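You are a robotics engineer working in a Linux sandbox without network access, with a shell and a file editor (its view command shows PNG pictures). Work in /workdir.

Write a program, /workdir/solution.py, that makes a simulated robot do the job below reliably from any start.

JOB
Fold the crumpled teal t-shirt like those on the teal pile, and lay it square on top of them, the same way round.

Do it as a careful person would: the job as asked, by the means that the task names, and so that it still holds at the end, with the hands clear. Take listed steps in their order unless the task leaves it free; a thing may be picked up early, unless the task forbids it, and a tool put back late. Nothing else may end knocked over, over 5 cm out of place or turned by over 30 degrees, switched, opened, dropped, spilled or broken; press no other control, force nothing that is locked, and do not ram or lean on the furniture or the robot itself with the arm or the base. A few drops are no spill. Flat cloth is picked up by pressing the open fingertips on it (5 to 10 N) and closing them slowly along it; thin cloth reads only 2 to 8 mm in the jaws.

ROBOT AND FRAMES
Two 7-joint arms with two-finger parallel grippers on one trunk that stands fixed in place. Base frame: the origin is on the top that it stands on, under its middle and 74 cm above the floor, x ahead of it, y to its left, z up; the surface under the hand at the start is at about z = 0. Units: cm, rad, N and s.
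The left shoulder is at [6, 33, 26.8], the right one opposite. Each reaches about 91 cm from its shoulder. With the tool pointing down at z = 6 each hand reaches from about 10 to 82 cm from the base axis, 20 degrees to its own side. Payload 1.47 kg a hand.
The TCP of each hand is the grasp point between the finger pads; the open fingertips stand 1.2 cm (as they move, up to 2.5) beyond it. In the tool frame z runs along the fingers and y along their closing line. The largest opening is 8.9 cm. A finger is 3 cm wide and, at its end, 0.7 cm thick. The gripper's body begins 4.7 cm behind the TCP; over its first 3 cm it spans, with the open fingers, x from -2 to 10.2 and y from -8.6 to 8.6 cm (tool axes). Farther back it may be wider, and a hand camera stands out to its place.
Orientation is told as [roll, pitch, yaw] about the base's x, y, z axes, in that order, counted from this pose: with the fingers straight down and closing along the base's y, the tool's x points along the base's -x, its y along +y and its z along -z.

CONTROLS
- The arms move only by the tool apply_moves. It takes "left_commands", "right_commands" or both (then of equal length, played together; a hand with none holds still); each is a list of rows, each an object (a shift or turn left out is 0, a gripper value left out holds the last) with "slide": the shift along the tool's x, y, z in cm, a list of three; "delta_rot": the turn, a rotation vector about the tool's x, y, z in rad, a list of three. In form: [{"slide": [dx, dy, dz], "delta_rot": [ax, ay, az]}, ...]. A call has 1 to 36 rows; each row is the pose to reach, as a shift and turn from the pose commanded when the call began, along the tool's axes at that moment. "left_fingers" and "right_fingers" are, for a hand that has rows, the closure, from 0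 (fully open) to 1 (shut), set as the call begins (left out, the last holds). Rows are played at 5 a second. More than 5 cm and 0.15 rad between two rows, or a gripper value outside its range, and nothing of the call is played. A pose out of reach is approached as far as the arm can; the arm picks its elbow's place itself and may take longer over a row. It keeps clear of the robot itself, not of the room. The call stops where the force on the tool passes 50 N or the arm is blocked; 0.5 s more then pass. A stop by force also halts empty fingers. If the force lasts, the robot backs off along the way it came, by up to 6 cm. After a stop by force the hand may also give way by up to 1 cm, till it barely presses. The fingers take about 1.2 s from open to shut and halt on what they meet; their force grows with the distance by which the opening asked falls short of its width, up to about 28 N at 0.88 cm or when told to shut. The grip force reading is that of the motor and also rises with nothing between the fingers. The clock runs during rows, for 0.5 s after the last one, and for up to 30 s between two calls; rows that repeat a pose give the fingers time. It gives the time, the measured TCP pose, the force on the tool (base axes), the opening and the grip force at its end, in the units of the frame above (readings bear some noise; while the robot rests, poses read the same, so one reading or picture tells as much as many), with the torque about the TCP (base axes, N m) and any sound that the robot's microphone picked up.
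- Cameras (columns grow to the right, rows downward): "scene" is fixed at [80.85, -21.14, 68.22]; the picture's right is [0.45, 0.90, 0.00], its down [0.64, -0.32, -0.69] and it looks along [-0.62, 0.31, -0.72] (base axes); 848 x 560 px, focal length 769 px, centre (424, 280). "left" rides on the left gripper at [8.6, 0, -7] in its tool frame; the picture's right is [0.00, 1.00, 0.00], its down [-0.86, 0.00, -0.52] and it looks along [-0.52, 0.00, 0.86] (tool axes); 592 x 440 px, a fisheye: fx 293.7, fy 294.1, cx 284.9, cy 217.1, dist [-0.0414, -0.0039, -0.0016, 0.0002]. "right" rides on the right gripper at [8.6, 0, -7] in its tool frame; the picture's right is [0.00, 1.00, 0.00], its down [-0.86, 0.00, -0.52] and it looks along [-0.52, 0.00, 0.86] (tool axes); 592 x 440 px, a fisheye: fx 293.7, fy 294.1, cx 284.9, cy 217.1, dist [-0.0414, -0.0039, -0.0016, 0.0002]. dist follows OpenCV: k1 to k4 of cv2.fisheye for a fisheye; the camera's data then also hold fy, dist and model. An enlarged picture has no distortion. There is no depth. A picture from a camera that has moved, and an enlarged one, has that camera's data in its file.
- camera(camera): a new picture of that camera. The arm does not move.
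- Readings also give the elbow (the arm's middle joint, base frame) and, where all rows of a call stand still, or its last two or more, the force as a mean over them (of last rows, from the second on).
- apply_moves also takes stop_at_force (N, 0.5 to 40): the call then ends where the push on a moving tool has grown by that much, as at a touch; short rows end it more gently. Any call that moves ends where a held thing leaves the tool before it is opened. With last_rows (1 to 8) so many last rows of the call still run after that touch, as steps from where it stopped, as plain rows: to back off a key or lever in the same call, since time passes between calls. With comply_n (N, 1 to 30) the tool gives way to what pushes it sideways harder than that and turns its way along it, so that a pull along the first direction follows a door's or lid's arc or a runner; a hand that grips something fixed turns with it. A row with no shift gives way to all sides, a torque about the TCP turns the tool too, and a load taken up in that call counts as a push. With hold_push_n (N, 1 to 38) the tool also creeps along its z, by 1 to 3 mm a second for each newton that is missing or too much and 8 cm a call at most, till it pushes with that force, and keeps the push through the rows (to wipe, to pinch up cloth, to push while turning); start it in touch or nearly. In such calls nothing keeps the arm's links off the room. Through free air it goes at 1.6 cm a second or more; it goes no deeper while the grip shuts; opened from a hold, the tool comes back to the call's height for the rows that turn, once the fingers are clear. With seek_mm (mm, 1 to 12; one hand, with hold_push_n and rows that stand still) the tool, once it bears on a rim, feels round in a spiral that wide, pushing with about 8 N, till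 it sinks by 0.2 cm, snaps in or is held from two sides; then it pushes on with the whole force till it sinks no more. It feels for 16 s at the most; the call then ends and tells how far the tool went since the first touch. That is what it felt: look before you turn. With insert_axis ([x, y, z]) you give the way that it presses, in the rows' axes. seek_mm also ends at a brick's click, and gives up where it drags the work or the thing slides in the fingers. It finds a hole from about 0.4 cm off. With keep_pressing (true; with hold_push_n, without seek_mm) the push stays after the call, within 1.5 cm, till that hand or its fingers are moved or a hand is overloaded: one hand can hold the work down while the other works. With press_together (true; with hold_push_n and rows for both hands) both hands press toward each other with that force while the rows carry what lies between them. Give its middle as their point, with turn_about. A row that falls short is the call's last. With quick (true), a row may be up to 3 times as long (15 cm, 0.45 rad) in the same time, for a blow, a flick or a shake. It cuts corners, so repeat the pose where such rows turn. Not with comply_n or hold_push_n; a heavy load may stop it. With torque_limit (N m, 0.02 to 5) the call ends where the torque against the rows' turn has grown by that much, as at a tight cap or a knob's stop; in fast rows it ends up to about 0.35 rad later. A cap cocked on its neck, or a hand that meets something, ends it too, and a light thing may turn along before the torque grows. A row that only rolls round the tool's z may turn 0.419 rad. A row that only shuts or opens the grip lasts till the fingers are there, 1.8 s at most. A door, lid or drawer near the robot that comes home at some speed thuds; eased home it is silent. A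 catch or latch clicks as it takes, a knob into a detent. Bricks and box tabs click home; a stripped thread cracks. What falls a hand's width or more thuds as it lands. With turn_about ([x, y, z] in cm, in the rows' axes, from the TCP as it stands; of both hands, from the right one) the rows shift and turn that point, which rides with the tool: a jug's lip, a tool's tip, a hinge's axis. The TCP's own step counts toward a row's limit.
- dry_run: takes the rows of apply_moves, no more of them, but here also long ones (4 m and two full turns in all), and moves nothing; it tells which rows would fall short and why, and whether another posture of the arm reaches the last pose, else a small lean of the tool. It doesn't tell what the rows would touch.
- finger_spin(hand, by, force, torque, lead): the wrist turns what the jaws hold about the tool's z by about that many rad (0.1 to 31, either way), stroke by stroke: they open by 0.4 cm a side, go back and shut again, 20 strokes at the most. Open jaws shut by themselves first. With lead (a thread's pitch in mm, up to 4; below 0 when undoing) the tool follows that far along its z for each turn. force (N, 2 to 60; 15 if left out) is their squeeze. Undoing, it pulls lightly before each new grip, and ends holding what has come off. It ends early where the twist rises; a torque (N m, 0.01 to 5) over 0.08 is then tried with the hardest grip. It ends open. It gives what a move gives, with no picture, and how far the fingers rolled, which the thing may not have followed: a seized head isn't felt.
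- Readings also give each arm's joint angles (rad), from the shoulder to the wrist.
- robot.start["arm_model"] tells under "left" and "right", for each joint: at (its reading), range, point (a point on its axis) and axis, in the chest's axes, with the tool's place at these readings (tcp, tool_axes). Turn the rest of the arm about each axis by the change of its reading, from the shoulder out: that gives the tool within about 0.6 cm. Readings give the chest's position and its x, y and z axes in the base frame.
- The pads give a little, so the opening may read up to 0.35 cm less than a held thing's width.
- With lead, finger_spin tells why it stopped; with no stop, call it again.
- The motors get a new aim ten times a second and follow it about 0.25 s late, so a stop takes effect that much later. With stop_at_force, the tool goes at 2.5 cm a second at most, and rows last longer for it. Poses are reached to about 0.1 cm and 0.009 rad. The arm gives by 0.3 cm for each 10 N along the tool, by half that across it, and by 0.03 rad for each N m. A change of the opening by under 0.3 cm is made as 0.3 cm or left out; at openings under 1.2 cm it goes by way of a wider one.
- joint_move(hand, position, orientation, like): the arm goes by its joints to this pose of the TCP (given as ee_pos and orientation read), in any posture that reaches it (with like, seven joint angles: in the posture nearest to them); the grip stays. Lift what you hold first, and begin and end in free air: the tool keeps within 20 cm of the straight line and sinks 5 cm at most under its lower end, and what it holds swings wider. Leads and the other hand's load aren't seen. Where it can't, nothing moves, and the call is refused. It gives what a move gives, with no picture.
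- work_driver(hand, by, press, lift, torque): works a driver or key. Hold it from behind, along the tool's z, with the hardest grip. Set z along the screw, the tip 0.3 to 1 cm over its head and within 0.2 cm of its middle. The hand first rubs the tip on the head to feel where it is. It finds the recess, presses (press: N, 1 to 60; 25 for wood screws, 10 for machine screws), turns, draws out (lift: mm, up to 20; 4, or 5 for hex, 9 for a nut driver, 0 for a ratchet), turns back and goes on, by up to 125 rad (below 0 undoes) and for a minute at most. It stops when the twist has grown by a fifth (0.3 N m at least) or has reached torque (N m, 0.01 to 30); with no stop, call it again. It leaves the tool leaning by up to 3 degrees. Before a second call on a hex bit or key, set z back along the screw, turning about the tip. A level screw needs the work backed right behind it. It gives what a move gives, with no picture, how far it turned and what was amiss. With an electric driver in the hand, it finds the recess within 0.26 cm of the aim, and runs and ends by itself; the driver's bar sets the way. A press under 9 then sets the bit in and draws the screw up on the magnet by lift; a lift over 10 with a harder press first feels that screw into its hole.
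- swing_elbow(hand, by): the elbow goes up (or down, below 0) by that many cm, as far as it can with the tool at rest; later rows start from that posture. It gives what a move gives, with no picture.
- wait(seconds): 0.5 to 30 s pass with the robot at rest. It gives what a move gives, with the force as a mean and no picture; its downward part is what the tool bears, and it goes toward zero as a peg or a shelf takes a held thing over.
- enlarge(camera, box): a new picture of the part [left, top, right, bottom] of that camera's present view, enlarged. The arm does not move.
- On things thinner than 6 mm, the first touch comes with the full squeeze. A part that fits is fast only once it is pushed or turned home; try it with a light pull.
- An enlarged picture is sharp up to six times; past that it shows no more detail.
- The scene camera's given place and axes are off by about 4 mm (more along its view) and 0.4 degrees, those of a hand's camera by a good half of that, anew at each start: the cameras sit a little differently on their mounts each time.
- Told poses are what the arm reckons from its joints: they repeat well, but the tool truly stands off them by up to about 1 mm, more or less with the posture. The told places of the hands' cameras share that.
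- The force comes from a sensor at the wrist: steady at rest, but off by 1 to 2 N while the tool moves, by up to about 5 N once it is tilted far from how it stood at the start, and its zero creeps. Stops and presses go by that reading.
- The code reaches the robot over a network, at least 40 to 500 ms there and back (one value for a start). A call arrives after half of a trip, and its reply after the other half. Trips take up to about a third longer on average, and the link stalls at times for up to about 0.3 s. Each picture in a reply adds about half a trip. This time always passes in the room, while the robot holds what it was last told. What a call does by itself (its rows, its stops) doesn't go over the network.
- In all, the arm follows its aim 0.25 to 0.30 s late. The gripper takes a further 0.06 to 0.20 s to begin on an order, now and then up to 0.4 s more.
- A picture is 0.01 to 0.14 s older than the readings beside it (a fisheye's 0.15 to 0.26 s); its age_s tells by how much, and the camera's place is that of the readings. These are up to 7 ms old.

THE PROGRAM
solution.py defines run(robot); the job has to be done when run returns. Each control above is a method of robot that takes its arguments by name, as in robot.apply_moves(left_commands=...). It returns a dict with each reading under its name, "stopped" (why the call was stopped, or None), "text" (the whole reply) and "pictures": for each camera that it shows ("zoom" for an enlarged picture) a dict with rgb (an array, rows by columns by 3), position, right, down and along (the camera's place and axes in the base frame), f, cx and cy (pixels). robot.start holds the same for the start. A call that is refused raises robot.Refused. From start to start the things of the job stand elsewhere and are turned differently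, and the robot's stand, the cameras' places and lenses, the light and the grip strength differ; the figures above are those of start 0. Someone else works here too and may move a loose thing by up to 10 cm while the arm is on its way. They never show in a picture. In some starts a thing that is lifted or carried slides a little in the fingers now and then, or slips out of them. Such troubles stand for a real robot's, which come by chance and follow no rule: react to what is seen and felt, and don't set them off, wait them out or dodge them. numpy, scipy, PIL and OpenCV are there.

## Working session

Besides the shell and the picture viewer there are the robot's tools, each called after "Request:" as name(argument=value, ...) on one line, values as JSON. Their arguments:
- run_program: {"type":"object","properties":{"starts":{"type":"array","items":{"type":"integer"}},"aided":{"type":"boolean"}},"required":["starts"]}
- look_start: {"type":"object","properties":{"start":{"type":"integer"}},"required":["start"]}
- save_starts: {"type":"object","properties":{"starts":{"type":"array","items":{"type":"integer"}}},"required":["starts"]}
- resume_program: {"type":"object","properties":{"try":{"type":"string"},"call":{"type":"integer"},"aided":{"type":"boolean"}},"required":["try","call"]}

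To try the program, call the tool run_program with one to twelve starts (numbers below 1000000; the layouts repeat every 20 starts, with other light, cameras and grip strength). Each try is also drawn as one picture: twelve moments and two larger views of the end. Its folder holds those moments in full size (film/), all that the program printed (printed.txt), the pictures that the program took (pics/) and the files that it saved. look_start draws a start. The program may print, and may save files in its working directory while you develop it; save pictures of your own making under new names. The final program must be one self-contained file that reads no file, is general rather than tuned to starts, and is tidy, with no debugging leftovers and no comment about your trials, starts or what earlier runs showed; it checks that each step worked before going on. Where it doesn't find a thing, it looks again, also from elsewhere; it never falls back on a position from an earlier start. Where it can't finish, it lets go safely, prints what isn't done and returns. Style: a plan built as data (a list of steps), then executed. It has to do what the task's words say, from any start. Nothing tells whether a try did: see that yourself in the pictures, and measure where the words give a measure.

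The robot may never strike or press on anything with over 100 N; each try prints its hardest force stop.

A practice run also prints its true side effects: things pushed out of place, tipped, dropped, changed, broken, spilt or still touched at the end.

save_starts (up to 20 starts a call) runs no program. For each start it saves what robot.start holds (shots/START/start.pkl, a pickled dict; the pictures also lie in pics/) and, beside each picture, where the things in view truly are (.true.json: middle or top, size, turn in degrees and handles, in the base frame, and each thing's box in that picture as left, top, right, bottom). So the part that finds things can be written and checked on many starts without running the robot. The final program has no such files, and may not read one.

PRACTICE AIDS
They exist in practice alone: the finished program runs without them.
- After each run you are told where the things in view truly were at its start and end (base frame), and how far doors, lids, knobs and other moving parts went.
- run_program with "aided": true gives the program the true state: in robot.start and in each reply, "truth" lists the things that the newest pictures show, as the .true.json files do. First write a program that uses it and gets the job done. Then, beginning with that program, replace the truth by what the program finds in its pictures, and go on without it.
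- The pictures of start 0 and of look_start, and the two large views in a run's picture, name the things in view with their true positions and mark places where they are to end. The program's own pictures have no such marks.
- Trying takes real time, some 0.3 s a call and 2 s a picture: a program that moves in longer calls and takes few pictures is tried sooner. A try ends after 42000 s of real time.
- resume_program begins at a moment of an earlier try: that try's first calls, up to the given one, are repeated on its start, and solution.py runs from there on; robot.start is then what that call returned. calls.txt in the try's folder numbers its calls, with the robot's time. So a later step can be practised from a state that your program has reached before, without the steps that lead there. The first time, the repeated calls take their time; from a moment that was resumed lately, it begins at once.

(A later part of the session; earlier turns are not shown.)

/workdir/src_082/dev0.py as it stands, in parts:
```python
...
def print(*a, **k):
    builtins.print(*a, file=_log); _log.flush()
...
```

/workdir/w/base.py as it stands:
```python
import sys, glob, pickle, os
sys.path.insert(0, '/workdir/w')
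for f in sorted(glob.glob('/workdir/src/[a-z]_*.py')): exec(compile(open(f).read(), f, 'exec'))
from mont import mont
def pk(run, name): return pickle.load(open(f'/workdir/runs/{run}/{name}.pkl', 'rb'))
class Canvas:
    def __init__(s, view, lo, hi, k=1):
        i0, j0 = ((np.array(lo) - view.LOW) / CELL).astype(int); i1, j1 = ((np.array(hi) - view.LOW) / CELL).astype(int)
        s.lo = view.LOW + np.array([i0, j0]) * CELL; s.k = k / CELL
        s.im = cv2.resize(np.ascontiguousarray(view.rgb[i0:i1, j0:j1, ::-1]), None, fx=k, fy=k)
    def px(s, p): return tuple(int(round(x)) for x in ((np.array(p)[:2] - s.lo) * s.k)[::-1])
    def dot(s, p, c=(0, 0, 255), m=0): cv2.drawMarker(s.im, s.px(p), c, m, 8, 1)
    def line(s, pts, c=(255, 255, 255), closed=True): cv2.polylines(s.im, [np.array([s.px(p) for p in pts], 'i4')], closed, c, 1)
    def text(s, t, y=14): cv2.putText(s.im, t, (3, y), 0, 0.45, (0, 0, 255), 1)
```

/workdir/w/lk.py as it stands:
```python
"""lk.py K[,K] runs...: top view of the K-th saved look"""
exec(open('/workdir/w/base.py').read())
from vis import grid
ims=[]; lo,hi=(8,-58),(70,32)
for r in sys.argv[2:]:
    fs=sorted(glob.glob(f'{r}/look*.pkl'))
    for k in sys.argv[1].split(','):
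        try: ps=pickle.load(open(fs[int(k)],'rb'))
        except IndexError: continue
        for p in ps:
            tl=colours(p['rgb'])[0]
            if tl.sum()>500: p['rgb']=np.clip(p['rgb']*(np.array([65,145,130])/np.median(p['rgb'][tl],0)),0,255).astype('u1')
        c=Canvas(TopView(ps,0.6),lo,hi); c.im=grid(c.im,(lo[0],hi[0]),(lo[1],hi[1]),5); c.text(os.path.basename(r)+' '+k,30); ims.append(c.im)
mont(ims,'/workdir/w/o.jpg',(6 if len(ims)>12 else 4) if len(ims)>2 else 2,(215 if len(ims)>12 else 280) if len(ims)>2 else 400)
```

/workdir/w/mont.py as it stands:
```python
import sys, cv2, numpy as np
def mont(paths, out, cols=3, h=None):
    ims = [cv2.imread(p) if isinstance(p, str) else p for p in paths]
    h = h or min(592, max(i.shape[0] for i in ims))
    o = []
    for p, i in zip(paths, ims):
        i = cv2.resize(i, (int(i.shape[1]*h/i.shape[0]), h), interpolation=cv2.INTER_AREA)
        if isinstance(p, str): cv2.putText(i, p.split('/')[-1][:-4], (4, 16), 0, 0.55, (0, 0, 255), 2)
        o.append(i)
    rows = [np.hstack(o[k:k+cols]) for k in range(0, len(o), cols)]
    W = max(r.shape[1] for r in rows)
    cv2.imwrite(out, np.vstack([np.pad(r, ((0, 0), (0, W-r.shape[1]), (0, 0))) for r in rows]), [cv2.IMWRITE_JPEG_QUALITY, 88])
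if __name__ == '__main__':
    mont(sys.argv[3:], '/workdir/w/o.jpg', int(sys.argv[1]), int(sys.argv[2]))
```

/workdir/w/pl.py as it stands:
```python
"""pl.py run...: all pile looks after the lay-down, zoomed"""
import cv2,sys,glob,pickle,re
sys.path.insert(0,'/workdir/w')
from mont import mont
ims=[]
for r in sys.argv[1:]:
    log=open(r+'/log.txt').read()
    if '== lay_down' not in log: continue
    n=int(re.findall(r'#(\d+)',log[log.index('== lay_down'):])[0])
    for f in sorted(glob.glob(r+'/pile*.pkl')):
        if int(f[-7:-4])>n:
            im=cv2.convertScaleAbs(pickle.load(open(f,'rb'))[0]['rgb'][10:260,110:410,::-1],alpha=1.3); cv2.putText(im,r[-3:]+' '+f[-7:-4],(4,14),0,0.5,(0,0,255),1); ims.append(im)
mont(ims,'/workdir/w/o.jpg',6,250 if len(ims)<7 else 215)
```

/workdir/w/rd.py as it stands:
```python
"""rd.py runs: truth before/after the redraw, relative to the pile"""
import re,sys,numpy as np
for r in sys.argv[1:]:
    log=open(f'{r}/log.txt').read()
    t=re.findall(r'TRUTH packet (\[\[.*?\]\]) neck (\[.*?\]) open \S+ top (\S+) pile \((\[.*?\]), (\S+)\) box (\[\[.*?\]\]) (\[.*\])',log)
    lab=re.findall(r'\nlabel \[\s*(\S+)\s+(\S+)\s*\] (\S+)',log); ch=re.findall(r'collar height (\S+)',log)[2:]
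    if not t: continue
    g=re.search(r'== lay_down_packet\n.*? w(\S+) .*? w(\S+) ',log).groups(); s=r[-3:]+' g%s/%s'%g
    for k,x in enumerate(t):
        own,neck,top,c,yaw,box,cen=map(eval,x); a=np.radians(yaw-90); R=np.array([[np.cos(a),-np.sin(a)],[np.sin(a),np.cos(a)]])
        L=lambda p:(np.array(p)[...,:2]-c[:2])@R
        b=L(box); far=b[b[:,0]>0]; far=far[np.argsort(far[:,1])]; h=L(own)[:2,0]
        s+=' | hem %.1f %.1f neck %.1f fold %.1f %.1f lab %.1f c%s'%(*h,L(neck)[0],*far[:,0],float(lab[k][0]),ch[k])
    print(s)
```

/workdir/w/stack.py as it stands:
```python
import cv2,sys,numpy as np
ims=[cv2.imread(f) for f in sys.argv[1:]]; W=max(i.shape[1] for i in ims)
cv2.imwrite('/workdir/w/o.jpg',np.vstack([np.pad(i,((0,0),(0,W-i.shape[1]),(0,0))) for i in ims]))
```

View /workdir/w/o.jpg

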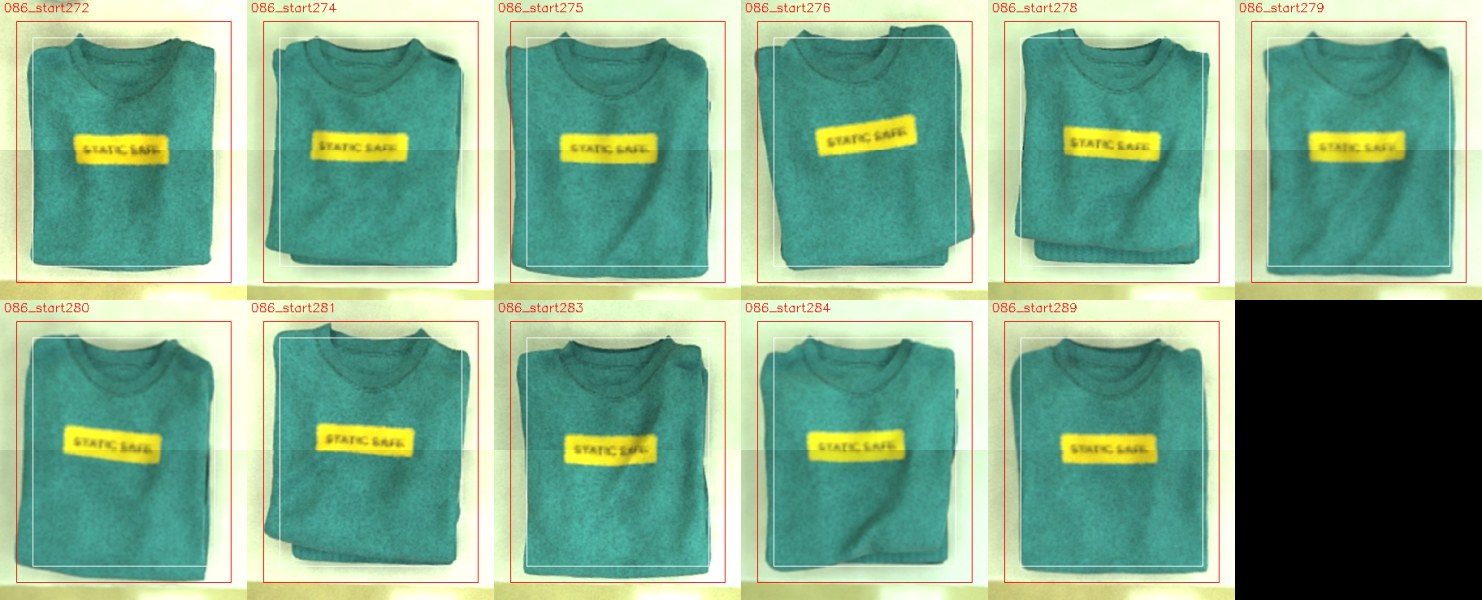

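```bash
cd /workdir; rs=$(ls -d runs/086* | grep -v 287); python3 w/rd.py $rs; for r in $rs; do echo ${r: -3} $(grep "^label" $r/log.txt | head -1) $(sed -n '/== draw_sh/,$p' $r/log.txt | grep '^#' | sed -n 3,4p | sed -E 's/ o[^ ]* / /g; s/ g[0-9]* j[^ ]* e[^ ]*//g; s/#.*apply//'); done; python3 w/pl.py runs/086_start27[24568] runs/086_start281; sed -n '/== take_far/,$p' runs/086_start287/log.txt | cut -c1-330 | head -30
```

```text
272 label [ 2.84 -0.89] -2.0 25.8,57.3,6.8 F-0.3,-0.2,2.1 w4.76 | 25.0,33.2,6.9 F0.0,0.2,2.4 w4.8 28.1,57.3,7.1 F-3.1,0.8,7.0 w0.44 | 27.1,33.5,7.1 F-3.8,-0.1,7.2 w0.32
274 label [ 3.08 -1.3 ] -0.7 36.2,57.1,7.1 F-0.7,-0.3,3.5 w4.88 | 35.8,33.0,6.9 F0.5,-0.4,1.8 w4.67 38.4,57.2,7.2 F-5.8,0.3,11.1 w0.32 | 37.8,33.2,7.4 F-2.8,0.9,6.5 w0.76
275 label [ 3.14 -0.94] -2.3 36.3,56.8,6.9 F0.0,-0.5,1.7 w4.76 | 35.3,32.6,7.0 F-0.2,0.5,0.7 w4.72 38.6,56.9,7.1 F-3.8,-0.2,7.7 w0.55 | 37.6,32.8,7.2 F-2.1,0.4,3.8 w0.51
276 label [0.81 1.2 ] 10.8 29.7,61.6,6.9 F-0.4,0.2,1.2 w4.87 | 31.2,37.2,7.1 F0.5,0.5,0.8 w4.79 32.1,61.7,7.1 F-1.8,-0.3,5.9 w0.67 | 33.7,37.2,7.3 F1.2,0.5,5.3 w0.31
278 label [ 3.23 -0.48] -3.9 36.6,62.6,6.8 F0.2,-0.3,1.4 w4.89 | 35.1,37.9,7.1 F0.3,0.2,1.0 w4.68 39.0,62.5,7.1 F-2.4,0.0,5.7 w0.39 | 37.7,37.9,7.4 F0.7,0.0,4.8 w0.47
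279 label [ 3.78 -0.71] -1.5 31.6,62.3,6.8 F0.3,-0.4,0.9 w4.83 | 30.9,37.8,7.0 F0.6,0.4,0.5 w4.74 34.0,62.2,7.0 F-0.1,-0.5,3.6 w0.61 | 33.4,37.9,7.3 F-0.8,0.5,3.5 w0.29
280 label [ 0.67 -1.27] -8.2 35.4,56.6,6.8 F0.5,0.4,1.3 w4.77 | 34.5,32.6,6.9 F0.2,0.4,0.8 w4.85 37.7,56.6,6.9 F-2.0,0.5,4.1 w0.25 | 36.8,32.8,7.1 F-1.7,1.0,4.8 w0.4
281 label [2.17 0.25] 10.1 29.4,47.4,6.9 F0.5,-0.4,0.4 w4.8 | 32.0,23.4,6.9 F0.5,-0.4,1.2 w4.75 31.8,47.4,7.0 F-1.5,-0.8,5.8 w0.41 | 34.5,23.4,7.2 F1.2,-0.2,4.8 w0.67
283 label [ 2.08 -0.74] -2.0 35.1,56.9,6.9 F0.3,-0.1,1.3 w4.76 | 34.3,32.8,6.9 F0.1,0.0,0.9 w4.76 37.6,56.9,7.1 F-3.3,-0.1,8.1 w0.39 | 36.6,32.8,7.0 F-1.2,0.6,2.3 w0.23
284 label [ 1.86 -1.02] -7.3 36.0,61.7,6.9 F0.0,0.0,2.1 w4.88 | 34.6,37.2,7.1 F-0.1,0.5,-0.5 w4.8 38.4,61.7,7.0 F-2.4,0.1,5.7 w0.4 | 36.9,37.3,7.3 F-2.0,0.6,2.8 w0.55
289 label [ 1.61 -0.76] -2.4 34.6,57.0,6.9 F0.4,-0.2,1.0 w4.79 | 34.1,32.9,6.9 F-0.4,-0.5,1.4 w4.79 37.0,57.1,7.1 F-0.8,-0.8,3.0 w0.38 | 36.3,33.0,7.2 F-2.3,-0.2,3.2 w0.28
== take_far_side
#46 t=98 apply 57.2,10.9,7.7 o0.15,-0.00,1.59 F-0.3,0.2,-0.1 w4.4 g0 j2.9,-0.8,-2.3,1.7,-0.5,1.1,-0.8 e29,36,45 | 58.3,-42.4,7.6 o-0.16,0.00,-1.55 F0.0,0.0,0.0 w4.43 g0 j0.5,0.6,-0.8,1.8,0.5,1.1,-2.1 e26,-27,48
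#49 t=103 apply 57.3,10.8,2.7 o0.15,0.01,1.59 F0.2,-0.3,0.1 w4.4 g0 j2.8,-0.9,-2.3,1.7,-0.7,1.1,-0.8 e31,36,43 | 58.3,-42.4,2.8 o-0.15,0.00,-1.55 F0.2,0.0,0.6 w4.43 g0 j0.4,0.7,-0.7,1.8,0.5,1.0,-2.1 e28,-26,46
#50 t=105 apply 57.2,10.7,2.8 o0.15,-0.00,1.59 F-0.5,0.1,1.2 w0.32 g27 j2.9,-0.9,-2.3,1.7,-0.6,1.1,-0.8 e31,36,43 | 58.4,-42.5,3.0 o-0.14,-0.01,-1.55 F-1.0,0.0,4.3 w0.49 g26 j0.4,0.7,-0.7,1.8,0.5,1.0,-2.1 e28,-26,46
#51 t=109 apply 22.4,9.4,42.3 o0.00,0.10,1.57 F0.0,0.0,-0.7 w0.32 g27 j1.7,-0.8,-0.4,2.1,-0.3,1.7,-0.2 e11,50,51 | 22.6,-42.5,42.2 o-0.01,0.11,-1.57 F0.3,0.0,-0.8 w0.49 g27 j0.4,-1.0,-0.4,2.1,-0.3,2.0,-1.5 e-13,-44,46
#52 t=110 apply 22.4,9.9,42.3 o0.00,0.10,1.57 F0.0,-0.4,-0.8 w0.32 g26 j1.7,-0.8,-0.4,2.1,-0.3,1.7,-0.2 e10,50,51 | 22.6,-43.0,42.3 o-0.01,0.11,-1.57 F0.1,0.4,-0.6 w0.49 g27 j0.4,-1.0,-0.4,2.1,-0.3,2.0,-1.5 e-13,-44,46
#53 t=112 apply 22.4,10.5,42.4 o-0.00,0.11,1.57 F-0.1,-0.2,-0.7 w0.32 g27 j1.7,-0.8,-0.4,2.1,-0.3,1.7,-0.2 e10,50,51 | 22.6,-43.5,42.3 o-0.01,0.11,-1.57 F0.2,0.4,-1.0 w0.49 g28 j0.4,-1.0,-0.4,2.1,-0.3,2.0,-1.5 e-13,-44,46
#54 t=113 apply 22.4,11.0,42.3 o-0.00,0.11,1.57 F0.2,-0.4,-0.6 w0.32 g27 j1.7,-0.8,-0.4,2.1,-0.3,1.7,-0.3 e10,51,50 | 22.6,-44.0,42.4 o-0.01,0.11,-1.57 F0.3,0.6,-0.8 w0.49 g26 j0.4,-1.0,-0.4,2.1,-0.3,2.0,-1.5 e-13,-44,46
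#55 t=114 apply 22.5,11.4,42.4 o-0.00,0.11,1.57 F0.3,-0.5,-0.7 w0.32 g27 j1.7,-0.8,-0.4,2.1,-0.3,1.7,-0.3 e10,51,50 | 22.6,-44.5,42.4 o-0.01,0.11,-1.57 F0.1,0.5,-0.9 w0.49 g27 j0.4,-1.0,-0.5,2.1,-0.3,2.0,-1.5 e-13,-44,47
#56 t=116 apply 22.5,12.0,42.4 o-0.00,0.11,1.57 F0.0,-0.7,-0.7 w0.32 g27 j1.7,-0.8,-0.4,2.1,-0.3,1.7,-0.3 e10,51,50 | 22.6,-45.1,42.3 o-0.01,0.11,-1.57 F0.4,0.5,-0.9 w0.49 g27 j0.4,-1.0,-0.5,2.1,-0.3,2.0,-1.5 e-13,-44,47
== lay_again
#57 t=121 apply 57.6,9.2,3.7 o0.50,-0.00,1.56 F-0.2,-0.2,-0.4 w0.32 g27 j3.1,-1.2,-2.3,1.1,-0.5,1.6,-0.9 e34,31,35 | 57.7,-46.8,3.9 o-0.49,0.00,-1.57 F0.2,0.2,0.1 w0.49 g27 j2.4,-1.0,-2.3,1.3,-0.7,1.6,-1.4 e29,-48,39
#58 t=123 apply 57.6,9.3,3.6 o0.50,-0.00,1.56 F0.0,0.4,-0.1 w3.13 g0 j3.1,-1.2,-2.3,1.1,-0.5,1.6,-0.9 e34,31,35 | 57.8,-46.8,3.8 o-0.50,0.00,-1.57 F0.3,0.2,0.1 w3.08 g0 j2.4,-1.0,-2.3,1.3,-0.7,1.6,-1.4 e29,-48,38
#59 t=125 apply 59.6,9.5,11.3 o0.50,-0.00,1.58 F-0.2,0.2,0.2 w3.13 g0 j3.1,-1.4,-1.7,0.8,-1.0,2.0,-0.8 e35,30,32 | 59.7,-46.8,15.4 o-0.49,0.00,-1.57 F0.1,0.4,0.2 w3.08 g0 j2.5,-1.0,-2.3,1.0,-0.6,1.9,-1.5 e30,-45,40 left hand out of reach, approached as far as the arm can: row 3 (row 3: joint 1 at its end (1 is at the shoulder); 
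SAY hang it smooth: a pose is out of reach
#60 t=128 apply 59.6,9.4,11.4 o0.50,-0.01,1.58 F-0.3,0.2,0.1 w5.05 g0 j3.1,-1.4,-1.7,0.8,-1.0,2.0,-0.8 e35,30,32 | 59.7,-46.8,15.4 o-0.50,0.00,-1.57 F0.1,0.2,0.3 w4.97 g0 j2.5,-1.0,-2.3,1.0,-0.6,1.9,-1.5 e30,-45,40
#61 t=129 apply 59.6,9.5,11.6 o0.50,-0.01,1.58 F-0.1,0.3,-0.3 w5.05 g0 j3.1,-1.4,-1.7,0.7,-1.0,2.0,-0.8 e35,30,32 | 61.6,-46.7,19.3 o-0.50,0.00,-1.57 F-0.1,0.4,0.1 w4.97 g0 j2.7,-1.1,-2.3,0.6,-0.7,2.1,-1.6 e33,-41,37 left hand out of reach, approached as far as the arm can: row 1 (row 1: joint 1 at its end (1 is at the shoulder)
SAY Gave up: a pose is out of reach. Not done: hang it smooth; fold the near side in; turn the sleeve in; bring the hem within reach; fold the hem up; lay the shirt on the pile; draw it square.
#62 t=131 apply 59.6,9.5,11.6 o0.50,-0.01,1.58 F-0.2,-0.1,0.0 w5.05 g0 j3.1,-1.4,-1.7,0.7,-1.0,2.0,-0.8 e35,30,32 | 61.6,-46.7,19.4 o-0.50,0.00,-1.57 F0.1,0.1,0.2 w4.97 g0 j2.7,-1.1,-2.4,0.6,-0.7,2.1,-1.6 e33,-41,37
#63 t=133 apply 59.6,9.5,11.8 o0.50,0.00,1.58 F-0.2,0.0,0.2 w5.05 g0 j3.1,-1.4,-1.7,0.8,-1.0,2.0,-0.8 e35,30,32 | 61.8,-46.8,19.8 o-0.49,0.00,-1.57 F0.2,0.0,0.3 w4.97 g0 j2.8,-1.2,-2.4,0.4,-0.7,2.2,-1.7 e34,-39,35 left hand out of reach, approached as far as the arm can: row 1 (row 1: joint 1 at its end (1 is at the shoulder); s
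#64 t=135 apply 59.6,9.6,11.8 o0.50,0.00,1.58 F-0.3,0.2,0.2 w8.88 g0 j3.1,-1.4,-1.7,0.8,-1.0,2.0,-0.8 e35,30,32 | 61.8,-46.8,19.8 o-0.50,0.00,-1.57 F0.2,0.0,0.1 w8.88 g0 j2.8,-1.2,-2.4,0.4,-0.7,2.2,-1.7 e34,-39,35
#65 t=136 apply 59.5,9.6,13.0 o0.50,0.00,1.58 F-0.1,0.4,0.2 w8.88 g0 j3.1,-1.4,-1.7,0.7,-1.0,2.0,-0.8 e35,30,33 | 61.8,-46.8,19.8 o-0.50,0.00,-1.57 F0.2,0.1,0.2 w8.88 g0 j2.8,-1.2,-2.4,0.4,-0.7,2.2,-1.7 e34,-39,35 left hand out of reach, approached as far as the arm can: row 1 (row 1: joint 1 at its end (1 is at the shoulder); s
#66 t=138 apply 59.4,9.7,13.9 o0.50,0.00,1.58 F0.0,0.1,-0.1 w8.88 g0 j3.1,-1.3,-1.7,0.7,-1.0,2.1,-0.8 e35,30,33 | 61.8,-46.8,19.8 o-0.50,0.00,-1.57 F0.1,0.0,0.1 w8.88 g0 j2.8,-1.2,-2.4,0.4,-0.7,2.2,-1.7 e34,-39,35 left hand out of reach, approached as far as the arm can: row 1 (row 1: joint 1 at its end (1 is at the shoulder); s
#67 t=139 apply 59.5,9.7,14.7 o0.49,0.00,1.58 F-0.3,0.2,0.1 w8.88 g0 j3.1,-1.3,-1.7,0.7,-1.0,2.1,-0.8 e35,30,33 | 61.8,-46.8,19.8 o-0.50,0.00,-1.57 F0.1,0.1,0.1 w8.88 g0 j2.8,-1.2,-2.4,0.4,-0.7,2.2,-1.7 e34,-39,35 left hand out of reach, approached as far as the arm can: row 1 (row 1: joint 1 at its end (1 is at the shoulder); s
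#68 t=140 apply 59.3,9.7,15.3 o0.48,0.01,1.58 F0.1,0.0,-0.1 w8.88 g0 j3.1,-1.3,-1.6,0.8,-1.0,2.1,-0.8 e35,30,34 | 61.8,-46.8,19.8 o-0.50,0.00,-1.57 F0.2,0.0,0.1 w8.88 g0 j2.8,-1.2,-2.4,0.4,-0.7,2.2,-1.7 e34,-39,35 left hand out of reach, approached as far as the arm can: row 1 (row 1: joint 1 at its end (1 is at the shoulder); s
#69 t=142 apply 59.3,9.8,15.3 o0.48,0.01,1.58 F-0.2,0.0,-0.1 w8.88 g0 j3.1,-1.3,-1.6,0.8,-1.0,2.1,-0.8 e35,30,34 | 61.5,-46.6,20.8 o-0.49,-0.00,-1.57 F0.2,0.0,0.2 w8.88 g0 j2.8,-1.1,-2.4,0.4,-0.7,2.2,-1.7 e34,-39,35 right hand out of reach, approached as far as the arm can: row 1 (row 1: the arm is stretched; short by 2.2 cm and
#70 t=143 apply 59.3,9.7,15.3 o0.48,0.01,1.58 F0.0,0.2,0.0 w8.88 g0 j3.1,-1.3,-1.6,0.8,-1.0,2.1,-0.8 e35,30,33 | 61.4,-46.5,21.6 o-0.49,-0.00,-1.57 F0.0,0.1,0.1 w8.88 g0 j2.8,-1.1,-2.4,0.4,-0.7,2.2,-1.7 e34,-39,36 right hand out of reach, approached as far as the arm can: row 1 (row 1: the arm is stretched; short by 1.8 cm and 0
#71 t=144 apply 59.3,9.7,15.3 o0.48,0.01,1.58 F-0.1,0.1,0.0 w8.88 g0 j3.1,-1.3,-1.6,0.8,-1.0,2.1,-0.8 e35,30,33 | 61.4,-46.5,21.8 o-0.49,-0.00,-1.57 F0.2,0.0,0.0 w8.88 g0 j2.8,-1.1,-2.4,0.4,-0.7,2.2,-1.7 e34,-39,36 right hand out of reach, approached as far as the arm can: row 1 (row 1: the arm is stretched; short by 4.2 cm and Traceback (most recent call last):
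  File "/workdir/w/rd.py", line 8, in <module>
    g=re.search(r'== lay_down_packet\n.*? w(\S+) .*? w(\S+) ',log).groups(); s=r[-3:]+' g%s/%s'%g
      ^^^^^^^^^^^^^^^^^^^^^^^^^^^^^^^^^^^^^^^^^^^^^^^^^^^^^^^^^^^^^^^^^^^
AttributeError: 'NoneType' object has no attribute 'groups'
```

View /workdir/w/o.jpg

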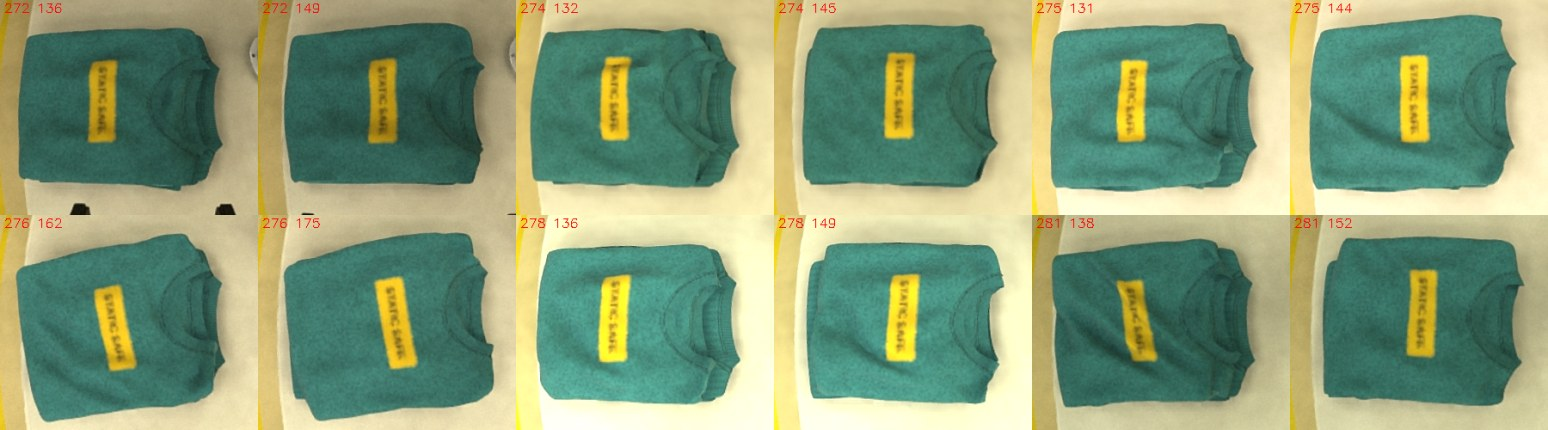

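```bash
cd /workdir; sed -i "s/r'== lay_down_packet\\\\n.\*? w/r'== lay_down_packet\\\\n(?:back.*\\\\n)?.*? w/" w/rd.py; python3 w/rd.py $(ls -d runs/086* | grep -v 287) | cut -c1-140; cat > w/jm.py <<'E'
import re,sys
for r in sys.argv[1:]:
    out={}; st=''
    for l in open(r+'/log.txt'):
        if l.startswith('=='): st=l[3:-1]
        js=re.findall(r' j([-\d.,]+) ',l) if l.startswith('#') else []
        for h,j in zip('LR',js):
            j=eval(j)
            for k,lim in ((0,2.8),(2,2.9),(4,2.9),(6,3.0)):
                if abs(j[k])>=lim: out[f'{st}:{h}{k+1}']=j[k]
        if 'out of reach' in l and l.startswith('#'): out[st+':OOR']=out.get(st+':OOR',0)+1
    print(r[-3:],' '.join(f'{k}={v}' for k,v in out.items()))
E
python3 w/jm.py runs/086* runs/082_start26[02468]; python3 w/lk.py 1,2 runs/086_start27[468] runs/086_start28[03] ; cp w/o.jpg w/a.jpg; python3 w/lk.py 3,4 runs/086_start276;  cp w/o.jpg w/b.jpg; python3 w/stack.py w/a.jpg w/b.jpg
```

```text
272 g0.76/0.84 | hem -12.0 -10.2 neck -12.6 fold 18.9 20.8 lab 2.8 c4.8 | hem -11.8 -13.4 neck -15.7 fold 17.4 17.0 lab -0.8 c5.4
274 g0.87/0.97 | hem -12.7 -7.9 neck -11.5 fold 18.0 20.6 lab 3.1 c6.6 | hem -15.8 -10.3 neck -15.4 fold 14.7 16.9 lab -1.5 c7.0
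275 g0.66/0.66 | hem -10.5 -9.3 neck -12.1 fold 18.9 21.1 lab 3.1 c6.2 | hem -10.3 -8.5 neck -15.9 fold 17.3 18.7 lab -1.0 c5.6
276 g1.04/0.84 | hem -11.3 -12.3 neck -13.4 fold 19.8 16.0 lab 0.8 c6.4 | hem -12.2 -14.5 neck -17.3 fold 18.0 12.9 lab -3.1 c6.6
278 g0.65/0.81 | hem -13.2 -9.5 neck -10.6 fold 17.5 17.0 lab 3.2 c7.0 | hem -18.2 -11.7 neck -15.6 fold 12.9 14.9 lab -1.7 c7.0
279 g0.64/0.77 | hem -9.7 -9.1 neck -11.7 fold 20.0 21.2 lab 3.8 c6.4 | hem -9.5 -9.0 neck -16.4 fold 18.3 19.0 lab -1.2 c5.2
280 g0.8/0.8 | hem -12.4 -9.1 neck -13.0 fold 17.7 20.5 lab 0.7 c5.4 | hem -11.9 -8.8 neck -15.7 fold 16.9 19.8 lab -1.8 c5.0
281 g0.77/0.77 | hem -12.1 -10.1 neck -11.9 fold 19.8 17.4 lab 2.2 c5.8 | hem -18.1 -11.8 neck -17.2 fold 13.5 16.6 lab -2.2 c5.4
283 g0.76/0.71 | hem -11.2 -8.6 neck -12.5 fold 19.5 20.3 lab 2.1 c6.0 | hem -10.8 -8.5 neck -15.3 fold 18.8 18.8 lab -0.8 c5.4
284 g0.64/0.79 | hem -9.8 -9.6 neck -12.6 fold 18.9 17.1 lab 1.9 c5.6 | hem -9.7 -9.7 neck -15.8 fold 18.0 15.0 lab -1.5 c5.4
289 g0.73/0.91 | hem -11.4 -7.8 neck -12.6 fold 19.6 19.5 lab 1.6 c5.8 | hem -11.2 -7.5 neck -15.1 fold 18.2 18.9 lab -0.9 c6.2
272 lay_down_packet:L1=-2.8 tip_collar_back:L1=-2.9 see_packet:L1=-2.9
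274 lay_down_packet:R7=3.0
275 
276 lay_down_packet:R7=3.1
278 lay_again:L1=2.9 check_laid:L1=3.1 check_strip:OOR=2 lay_down_packet:R7=3.0
279 lay_down_packet:R7=3.1 lay_down_packet:L7=-3.0 tip_collar_back:L7=-3.0
280 fold_near_side:L1=2.9
281 check_laid:R1=2.8 check_laid:OOR=1
283 
284 lay_down_packet:R7=3.0
287 take_far_side:L1=2.9 lay_again:L1=3.1 lay_again:OOR=10 lay_again:R1=2.8
289 lay_down_packet:R7=3.0
260 lay_down_packet:R7=3.0
262 
264 take_far_side:L3=-2.9 check_laid:R1=3.0 fold_near_side:L1=2.8 lay_down_packet:R7=3.0
266 fold_near_side:L1=2.9 lay_down_packet:R7=3.0
268 lay_down_packet:R7=3.0 lay_down_packet:L7=-3.1 draw_shoulders:OOR=1
```

View /workdir/w/o.jpg

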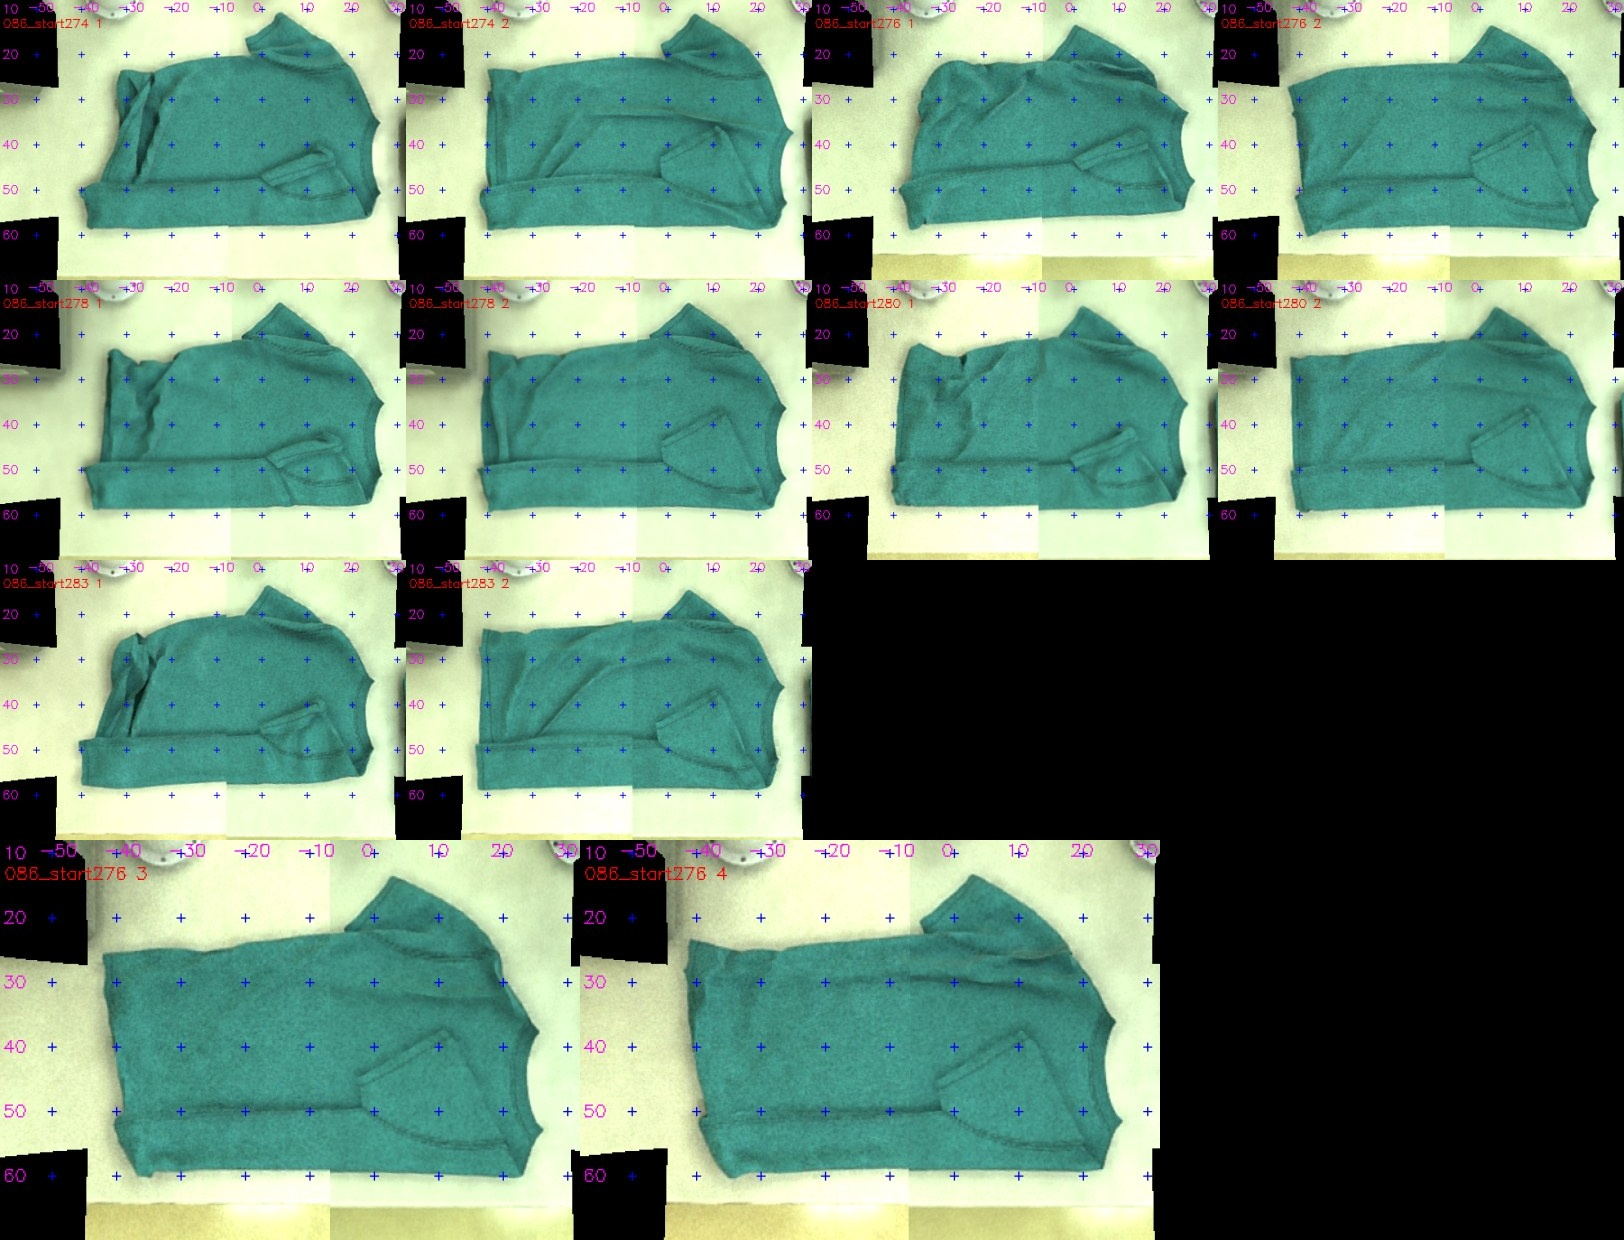

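```bash
cd /workdir; for r in runs/086_start27[4689] runs/086_start28[0134] runs/060_start244 runs/082_start264; do echo ${r: -3}; sed -n '/== lay_down_packet/,$p' $r/log.txt | grep -E '^#|TRUTH peek' | head -3 | sed -E 's/.* box / box /; s/ F[^|]* j/ j/g; s/ e[^ ]*//g; s/apply//' | cut -c1-200; n=$(sed -n '/== lay_down_packet/,$p' $r/log.txt | grep -o -E '^#[0-9]+' | head -1 | tr -d '#'); sed -n "$n,$((n+1))p" $r/calls.txt | awk '{t[NR]=$2} END{print "   swing time", t[2]-t[1]}'; done; cat w/fake.py | head -70
```

```text
274
#121 t=197  55.7,56.7,35.9 o-0.40,0.00,1.57 j0.1,-0.0,-0.6,1.8,0.2,1.0,-2.2 | 54.6,32.3,34.3 o-1.24,-0.49,1.94 j1.6,1.0,-1.1,1.4,-0.0,-0.0,3.0
#122 t=198  65.2,56.7,26.8 o-0.40,0.00,1.57 j0.0,0.3,-0.5,1.7,0.4,0.9,-2.3 | 64.2,32.1,25.5 o-1.26,-0.48,1.96 j1.3,1.3,-0.9,1.0,0.3,-0.1,2.7
 box [[61.6, 33.0, 26.7], [68.9, 28.8, 1.0], [72.9, 56.8, -0.8], [66.1, 59.3, 24.8]] [67.6, 44.4, 13.6]
   swing time 1.5
276
#148 t=247  51.0,61.2,35.8 o-0.40,0.01,1.56 j-0.3,-0.1,-0.3,1.9,0.3,1.0,-2.3 | 49.9,36.5,34.0 o-1.32,-0.58,2.02 j1.7,1.1,-1.2,1.4,0.1,-0.1,3.1
#149 t=248  60.5,61.3,26.9 o-0.40,-0.01,1.57 j-0.3,0.2,-0.3,1.8,0.4,0.8,-2.3 | 59.4,36.6,25.2 o-1.33,-0.58,2.02 j1.4,1.4,-1.1,1.0,0.5,-0.1,2.8
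 box [[58.3, 64.8, 8.7], [60.5, 33.8, 24.4], [69.4, 38.6, 1.5], [62.3, 66.7, 2.1]] [62.0, 50.7, 14.3]
   swing time 1.5
278
#125 t=232  56.6,62.1,35.9 o-0.40,-0.00,1.57 j0.0,0.1,-0.6,1.7,0.3,1.1,-2.3 | 55.5,37.5,33.8 o-1.43,-0.64,2.09 j1.5,1.3,-1.2,1.1,0.3,-0.1,3.0
#126 t=234  59.7,62.2,26.9 o-0.41,0.00,1.57 j-0.0,0.3,-0.6,1.8,0.5,0.9,-2.4 | 58.7,37.4,24.9 o-1.44,-0.64,2.09 j1.4,1.6,-1.3,0.9,0.8,-0.1,2.8
 box [[55.9, 38.0, 26.3], [66.8, 34.7, 2.2], [68.0, 62.3, 3.3], [60.1, 64.2, 25.6]] [62.1, 49.3, 13.5]
   swing time 2
279
#118 t=195  50.4,61.9,35.8 o-0.40,-0.00,1.57 j-0.4,-0.1,-0.3,1.9,0.2,1.0,-2.3 | 49.3,37.2,34.0 o-1.34,-0.60,2.03 j1.7,1.1,-1.2,1.3,0.2,-0.1,3.1
#119 t=197  59.9,61.8,26.7 o-0.40,0.00,1.57 j-0.3,0.2,-0.3,1.8,0.4,0.8,-2.3 | 58.8,37.1,25.0 o-1.35,-0.60,2.04 j1.4,1.4,-1.2,0.9,0.6,-0.1,2.8
 box [[59.5, 62.7, 27.3], [59.2, 34.6, 24.0], [67.4, 36.8, 0.1], [67.1, 61.3, 3.6]] [61.8, 49.0, 12.6]
   swing time 1.6
280
#121 t=208  55.6,56.3,35.7 o-0.40,-0.00,1.57 j0.2,-0.1,-0.7,1.8,0.2,1.0,-2.1 | 54.7,31.7,34.4 o-1.20,-0.45,1.91 j1.6,0.9,-1.0,1.4,-0.1,0.0,2.9
#122 t=210  65.3,56.3,26.9 o-0.40,-0.01,1.57 j0.2,0.4,-0.7,1.7,0.5,0.9,-2.3 | 64.1,31.8,25.5 o-1.20,-0.46,1.93 j1.3,1.2,-0.8,1.0,0.2,-0.0,2.7
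 box [[64.2, 57.1, 12.6], [60.2, 33.1, 26.2], [75.2, 30.9, 1.9], [73.0, 58.0, 1.7]] [67.3, 44.1, 12.9]
   swing time 1.4
281
#122 t=241  50.6,47.0,35.8 o-0.40,0.00,1.57 j-1.5,1.5,2.4,2.0,-1.4,1.9,-1.0 | 50.1,23.0,35.5 o-0.67,-0.12,1.75 j1.5,0.5,-0.7,1.4,-0.1,0.8,2.5
#123 t=243  60.0,46.9,26.8 o-0.40,0.00,1.57 j-1.4,1.6,2.1,1.9,-1.6,1.7,-1.0 | 59.5,23.0,26.5 o-0.68,-0.12,1.76 j1.3,0.8,-0.6,1.2,0.1,0.6,2.3
 box [[59.2, 49.6, 4.1], [59.7, 20.1, 22.5], [66.3, 21.4, 1.1], [65.3, 50.3, 4.5]] [62.1, 35.1, 12.1]
   swing time 1.8
283
#123 t=259  55.4,56.4,35.9 o-0.40,-0.01,1.56 j-1.5,1.4,2.2,1.7,-1.4,1.8,-1.3 | 54.2,31.9,34.3 o-1.19,-0.46,1.92 j1.6,0.9,-1.0,1.4,-0.1,0.0,2.9
#124 t=261  64.8,56.6,26.9 o-0.41,0.00,1.57 j-1.4,1.5,2.0,1.6,-1.6,1.6,-1.3 | 63.8,31.9,25.6 o-1.20,-0.45,1.93 j1.3,1.2,-0.9,1.0,0.2,-0.0,2.7
 box [[63.7, 30.1, 24.8], [71.5, 30.3, -0.4], [73.5, 58.6, -1.9], [64.5, 57.2, 21.3]] [67.2, 45.2, 12.7]
   swing time 1.8
284
#122 t=217  56.3,61.7,35.8 o-0.39,0.00,1.59 j-0.4,0.1,-0.2,1.7,0.3,1.1,-2.2 | 55.4,37.0,33.7 o-1.53,-0.64,2.15 j1.6,1.4,-1.3,1.1,0.4,-0.2,3.0
#123 t=219  60.0,61.8,26.7 o-0.40,0.00,1.59 j-0.4,0.2,-0.2,1.8,0.3,0.8,-2.3 | 59.5,37.0,24.5 o-1.53,-0.64,2.15 j1.4,1.7,-1.6,0.8,0.9,-0.1,2.9
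 box [[58.8, 63.9, 24.1], [59.9, 35.0, 23.3], [69.0, 36.3, 1.7], [67.7, 62.2, 7.9]] [62.6, 49.1, 13.7]
   swing time 2.1
244
#126 t=225  51.2,61.4,35.7 o-0.40,-0.00,1.57 j-1.6,1.5,2.3,1.8,-1.4,1.8,-1.4 | 50.2,36.7,33.6 o-1.46,-0.63,2.10 j1.8,1.3,-1.3,1.4,0.3,-0.1,3.1
#127 t=227  60.9,61.4,26.8 o-0.40,0.00,1.57 j-1.5,1.6,2.1,1.7,-1.6,1.7,-1.4 | 59.7,36.7,24.7 o-1.46,-0.64,2.10 j1.4,1.6,-1.4,0.9,0.8,-0.1,2.8
 box [[59.5, 62.7, 7.8], [57.3, 38.9, 23.7], [68.1, 36.5, 3.6], [69.2, 63.3, 1.5]] [62.7, 50.2, 12.8]
   swing time 1.7
264
#126 t=209  49.3,62.1,36.0 o-0.39,0.00,1.60 j-0.4,-0.1,-0.3,1.9,0.2,1.0,-2.3 | 49.0,37.4,33.8 o-1.46,-0.62,2.12 j1.8,1.3,-1.3,1.4,0.4,-0.1,3.0
#127 t=211  59.0,62.5,27.0 o-0.41,0.00,1.61 j-0.4,0.2,-0.2,1.8,0.3,0.8,-2.3 | 58.4,37.7,25.1 o-1.47,-0.62,2.13 j1.4,1.6,-1.4,0.9,0.8,-0.1,2.8
 box [[58.4, 64.1, 24.7], [57.4, 38.2, 25.6], [69.3, 39.6, 3.3], [65.9, 63.1, 9.1]] [61.3, 50.3, 13.6]
   swing time 1.4
"""kinematic stand-in for the robot: plays plans offline and reports the arms' gap and joint limits"""
__name__='fake'
exec(open('/workdir/w/kin.py').read())
class Fake:
    def __init__(s,q,verbose=False):
        s.q=dict(zip(HANDS,q)); s.w=dict.fromkeys(HANDS,8.9); s.start=s.state(); s.reset(); s.verbose=verbose; s.n=0
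    def reset(s): s.worst=(99,); s.res=0; s.lo={h:np.full(7,9.) for h in HANDS}; s.hi={h:np.full(7,-9.) for h in HANDS}
    def state(s):
        d=dict(stopped=None,text='',t=0)
        for h in HANDS:
            t,r,p,_=fk(h,s.q[h]); d.update({h+'_ee_pos':t,h+'_orientation':Rotation.from_matrix(r@DOWN.T).as_euler('xyz'),h+'_gripper_width':max(s.w[h],0.36),h+'_grip_force':25,h+'_joint angles':s.q[h],h+'_elbow':p[3],h+'_ft_force':[0,0,0]})
        return d
    def show(s,g):
        if s.verbose:
            d=s.state(); f=lambda v,n=1:",".join(f"{x:.{n}f}" for x in v)
            print('  ',' | '.join(f"{f(d[h+'_ee_pos'],0)} o{f(d[h+'_orientation'])} j{f(s.q[h])} e{f(d[h+'_elbow'],0)}" for h in HANDS),*g)
    def apply_moves(s,**k):
        st={h:fk(h,s.q[h])[:2] for h in HANDS}; n=len(k.get('left_commands') or k['right_commands']); w=(99,)
        for i in range(n):
            for h in HANDS:
                if h+'_commands' in k:
                    c=k[h+'_commands'][i]; b=k[h+'_commands'][i-1] if i else dict(slide=[0,0,0],delta_rot=[0,0,0]); assert np.linalg.norm(np.subtract(c['slide'],b['slide']))<(14.9 if k.get('quick') else 4.98) and Rotation.from_matrix(turn(c['delta_rot'])@turn(b['delta_rot']).T).magnitude()<(0.44 if k.get('quick') else 0.148),'row %d too long'%i; t,r=st[h]; s.q[h],e=ik(h,t+r@c['slide'],r@turn(c['delta_rot']),s.q[h]); s.res=max(s.res,e)
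                    s.lo[h]=np.minimum(s.lo[h],s.q[h]); s.hi[h]=np.maximum(s.hi[h],s.q[h])
                    if h+'_fingers' in k: s.w[h]=8.9*(1-k[h+'_fingers'])
            w=min(w,gap(s.q['left'],s.q['right'])[0])
        s.worst=min(s.worst,w); s.show(w); return s.state()
    def joint_move(s,hand,position,orientation,like):
        s.q[hand],e=ik(hand,np.array(position),Rotation.from_euler('xyz',orientation).as_matrix()@DOWN,like); s.show(()); return s.state()
    def camera(s,camera): return {'pictures':{camera:None}}
    def report(s):
        return 'gap %s res %.1f'%(' '.join(map(str,s.worst)),s.res)+''.join(' | %s j2 %.1f j4 %.1f j6 %.1f j7 %.1f..%.1f'%(h[0],s.lo[h][1],s.hi[h][3],s.lo[h][5],s.lo[h][6],s.hi[h][6]) for h in HANDS)
Blob.still_in=lambda s,p:True
Job.see_pile=lambda s,p:(s.arms.hover({'left':p.frame.place(5,4)},p.frame),p)[1]
LAY = {1: (42, 35), 4: (47, 50), 7: (47, 35), 8: (42, 50), 16: (42, 50), 19: (42, 50), 11: (42, 45), 12: (37, 45), 18: (47, 50)}
def at(run,step,look,verbose=False):
    log=open(f'/workdir/runs/{run}/log.txt').read().split('\n'); i=log.index('== '+step)
    l=[x for x in log[:i] if x.startswith('#')][-1]
    job=Job(Fake(parse(l),verbose)); c=np.array(LAY.get(int(run.split('start')[1])%20,(47,45)),float)
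    job.pile=Pile(Frame(c,BASE.u),35,27.8,3.8); job.bench=Frame(np.array([43.5,min(c[1]-19.4,32)]),BASE.u); job.width=28
    ps=pickle.load(open(sorted(glob.glob(f'/workdir/runs/{run}/look*.pkl'))[look],'rb'))
    job.flat=Flat(TopView(ps,0.6).blobs(job.pile)[0],job.bench); return job
Fake.Refused=KeyError
```

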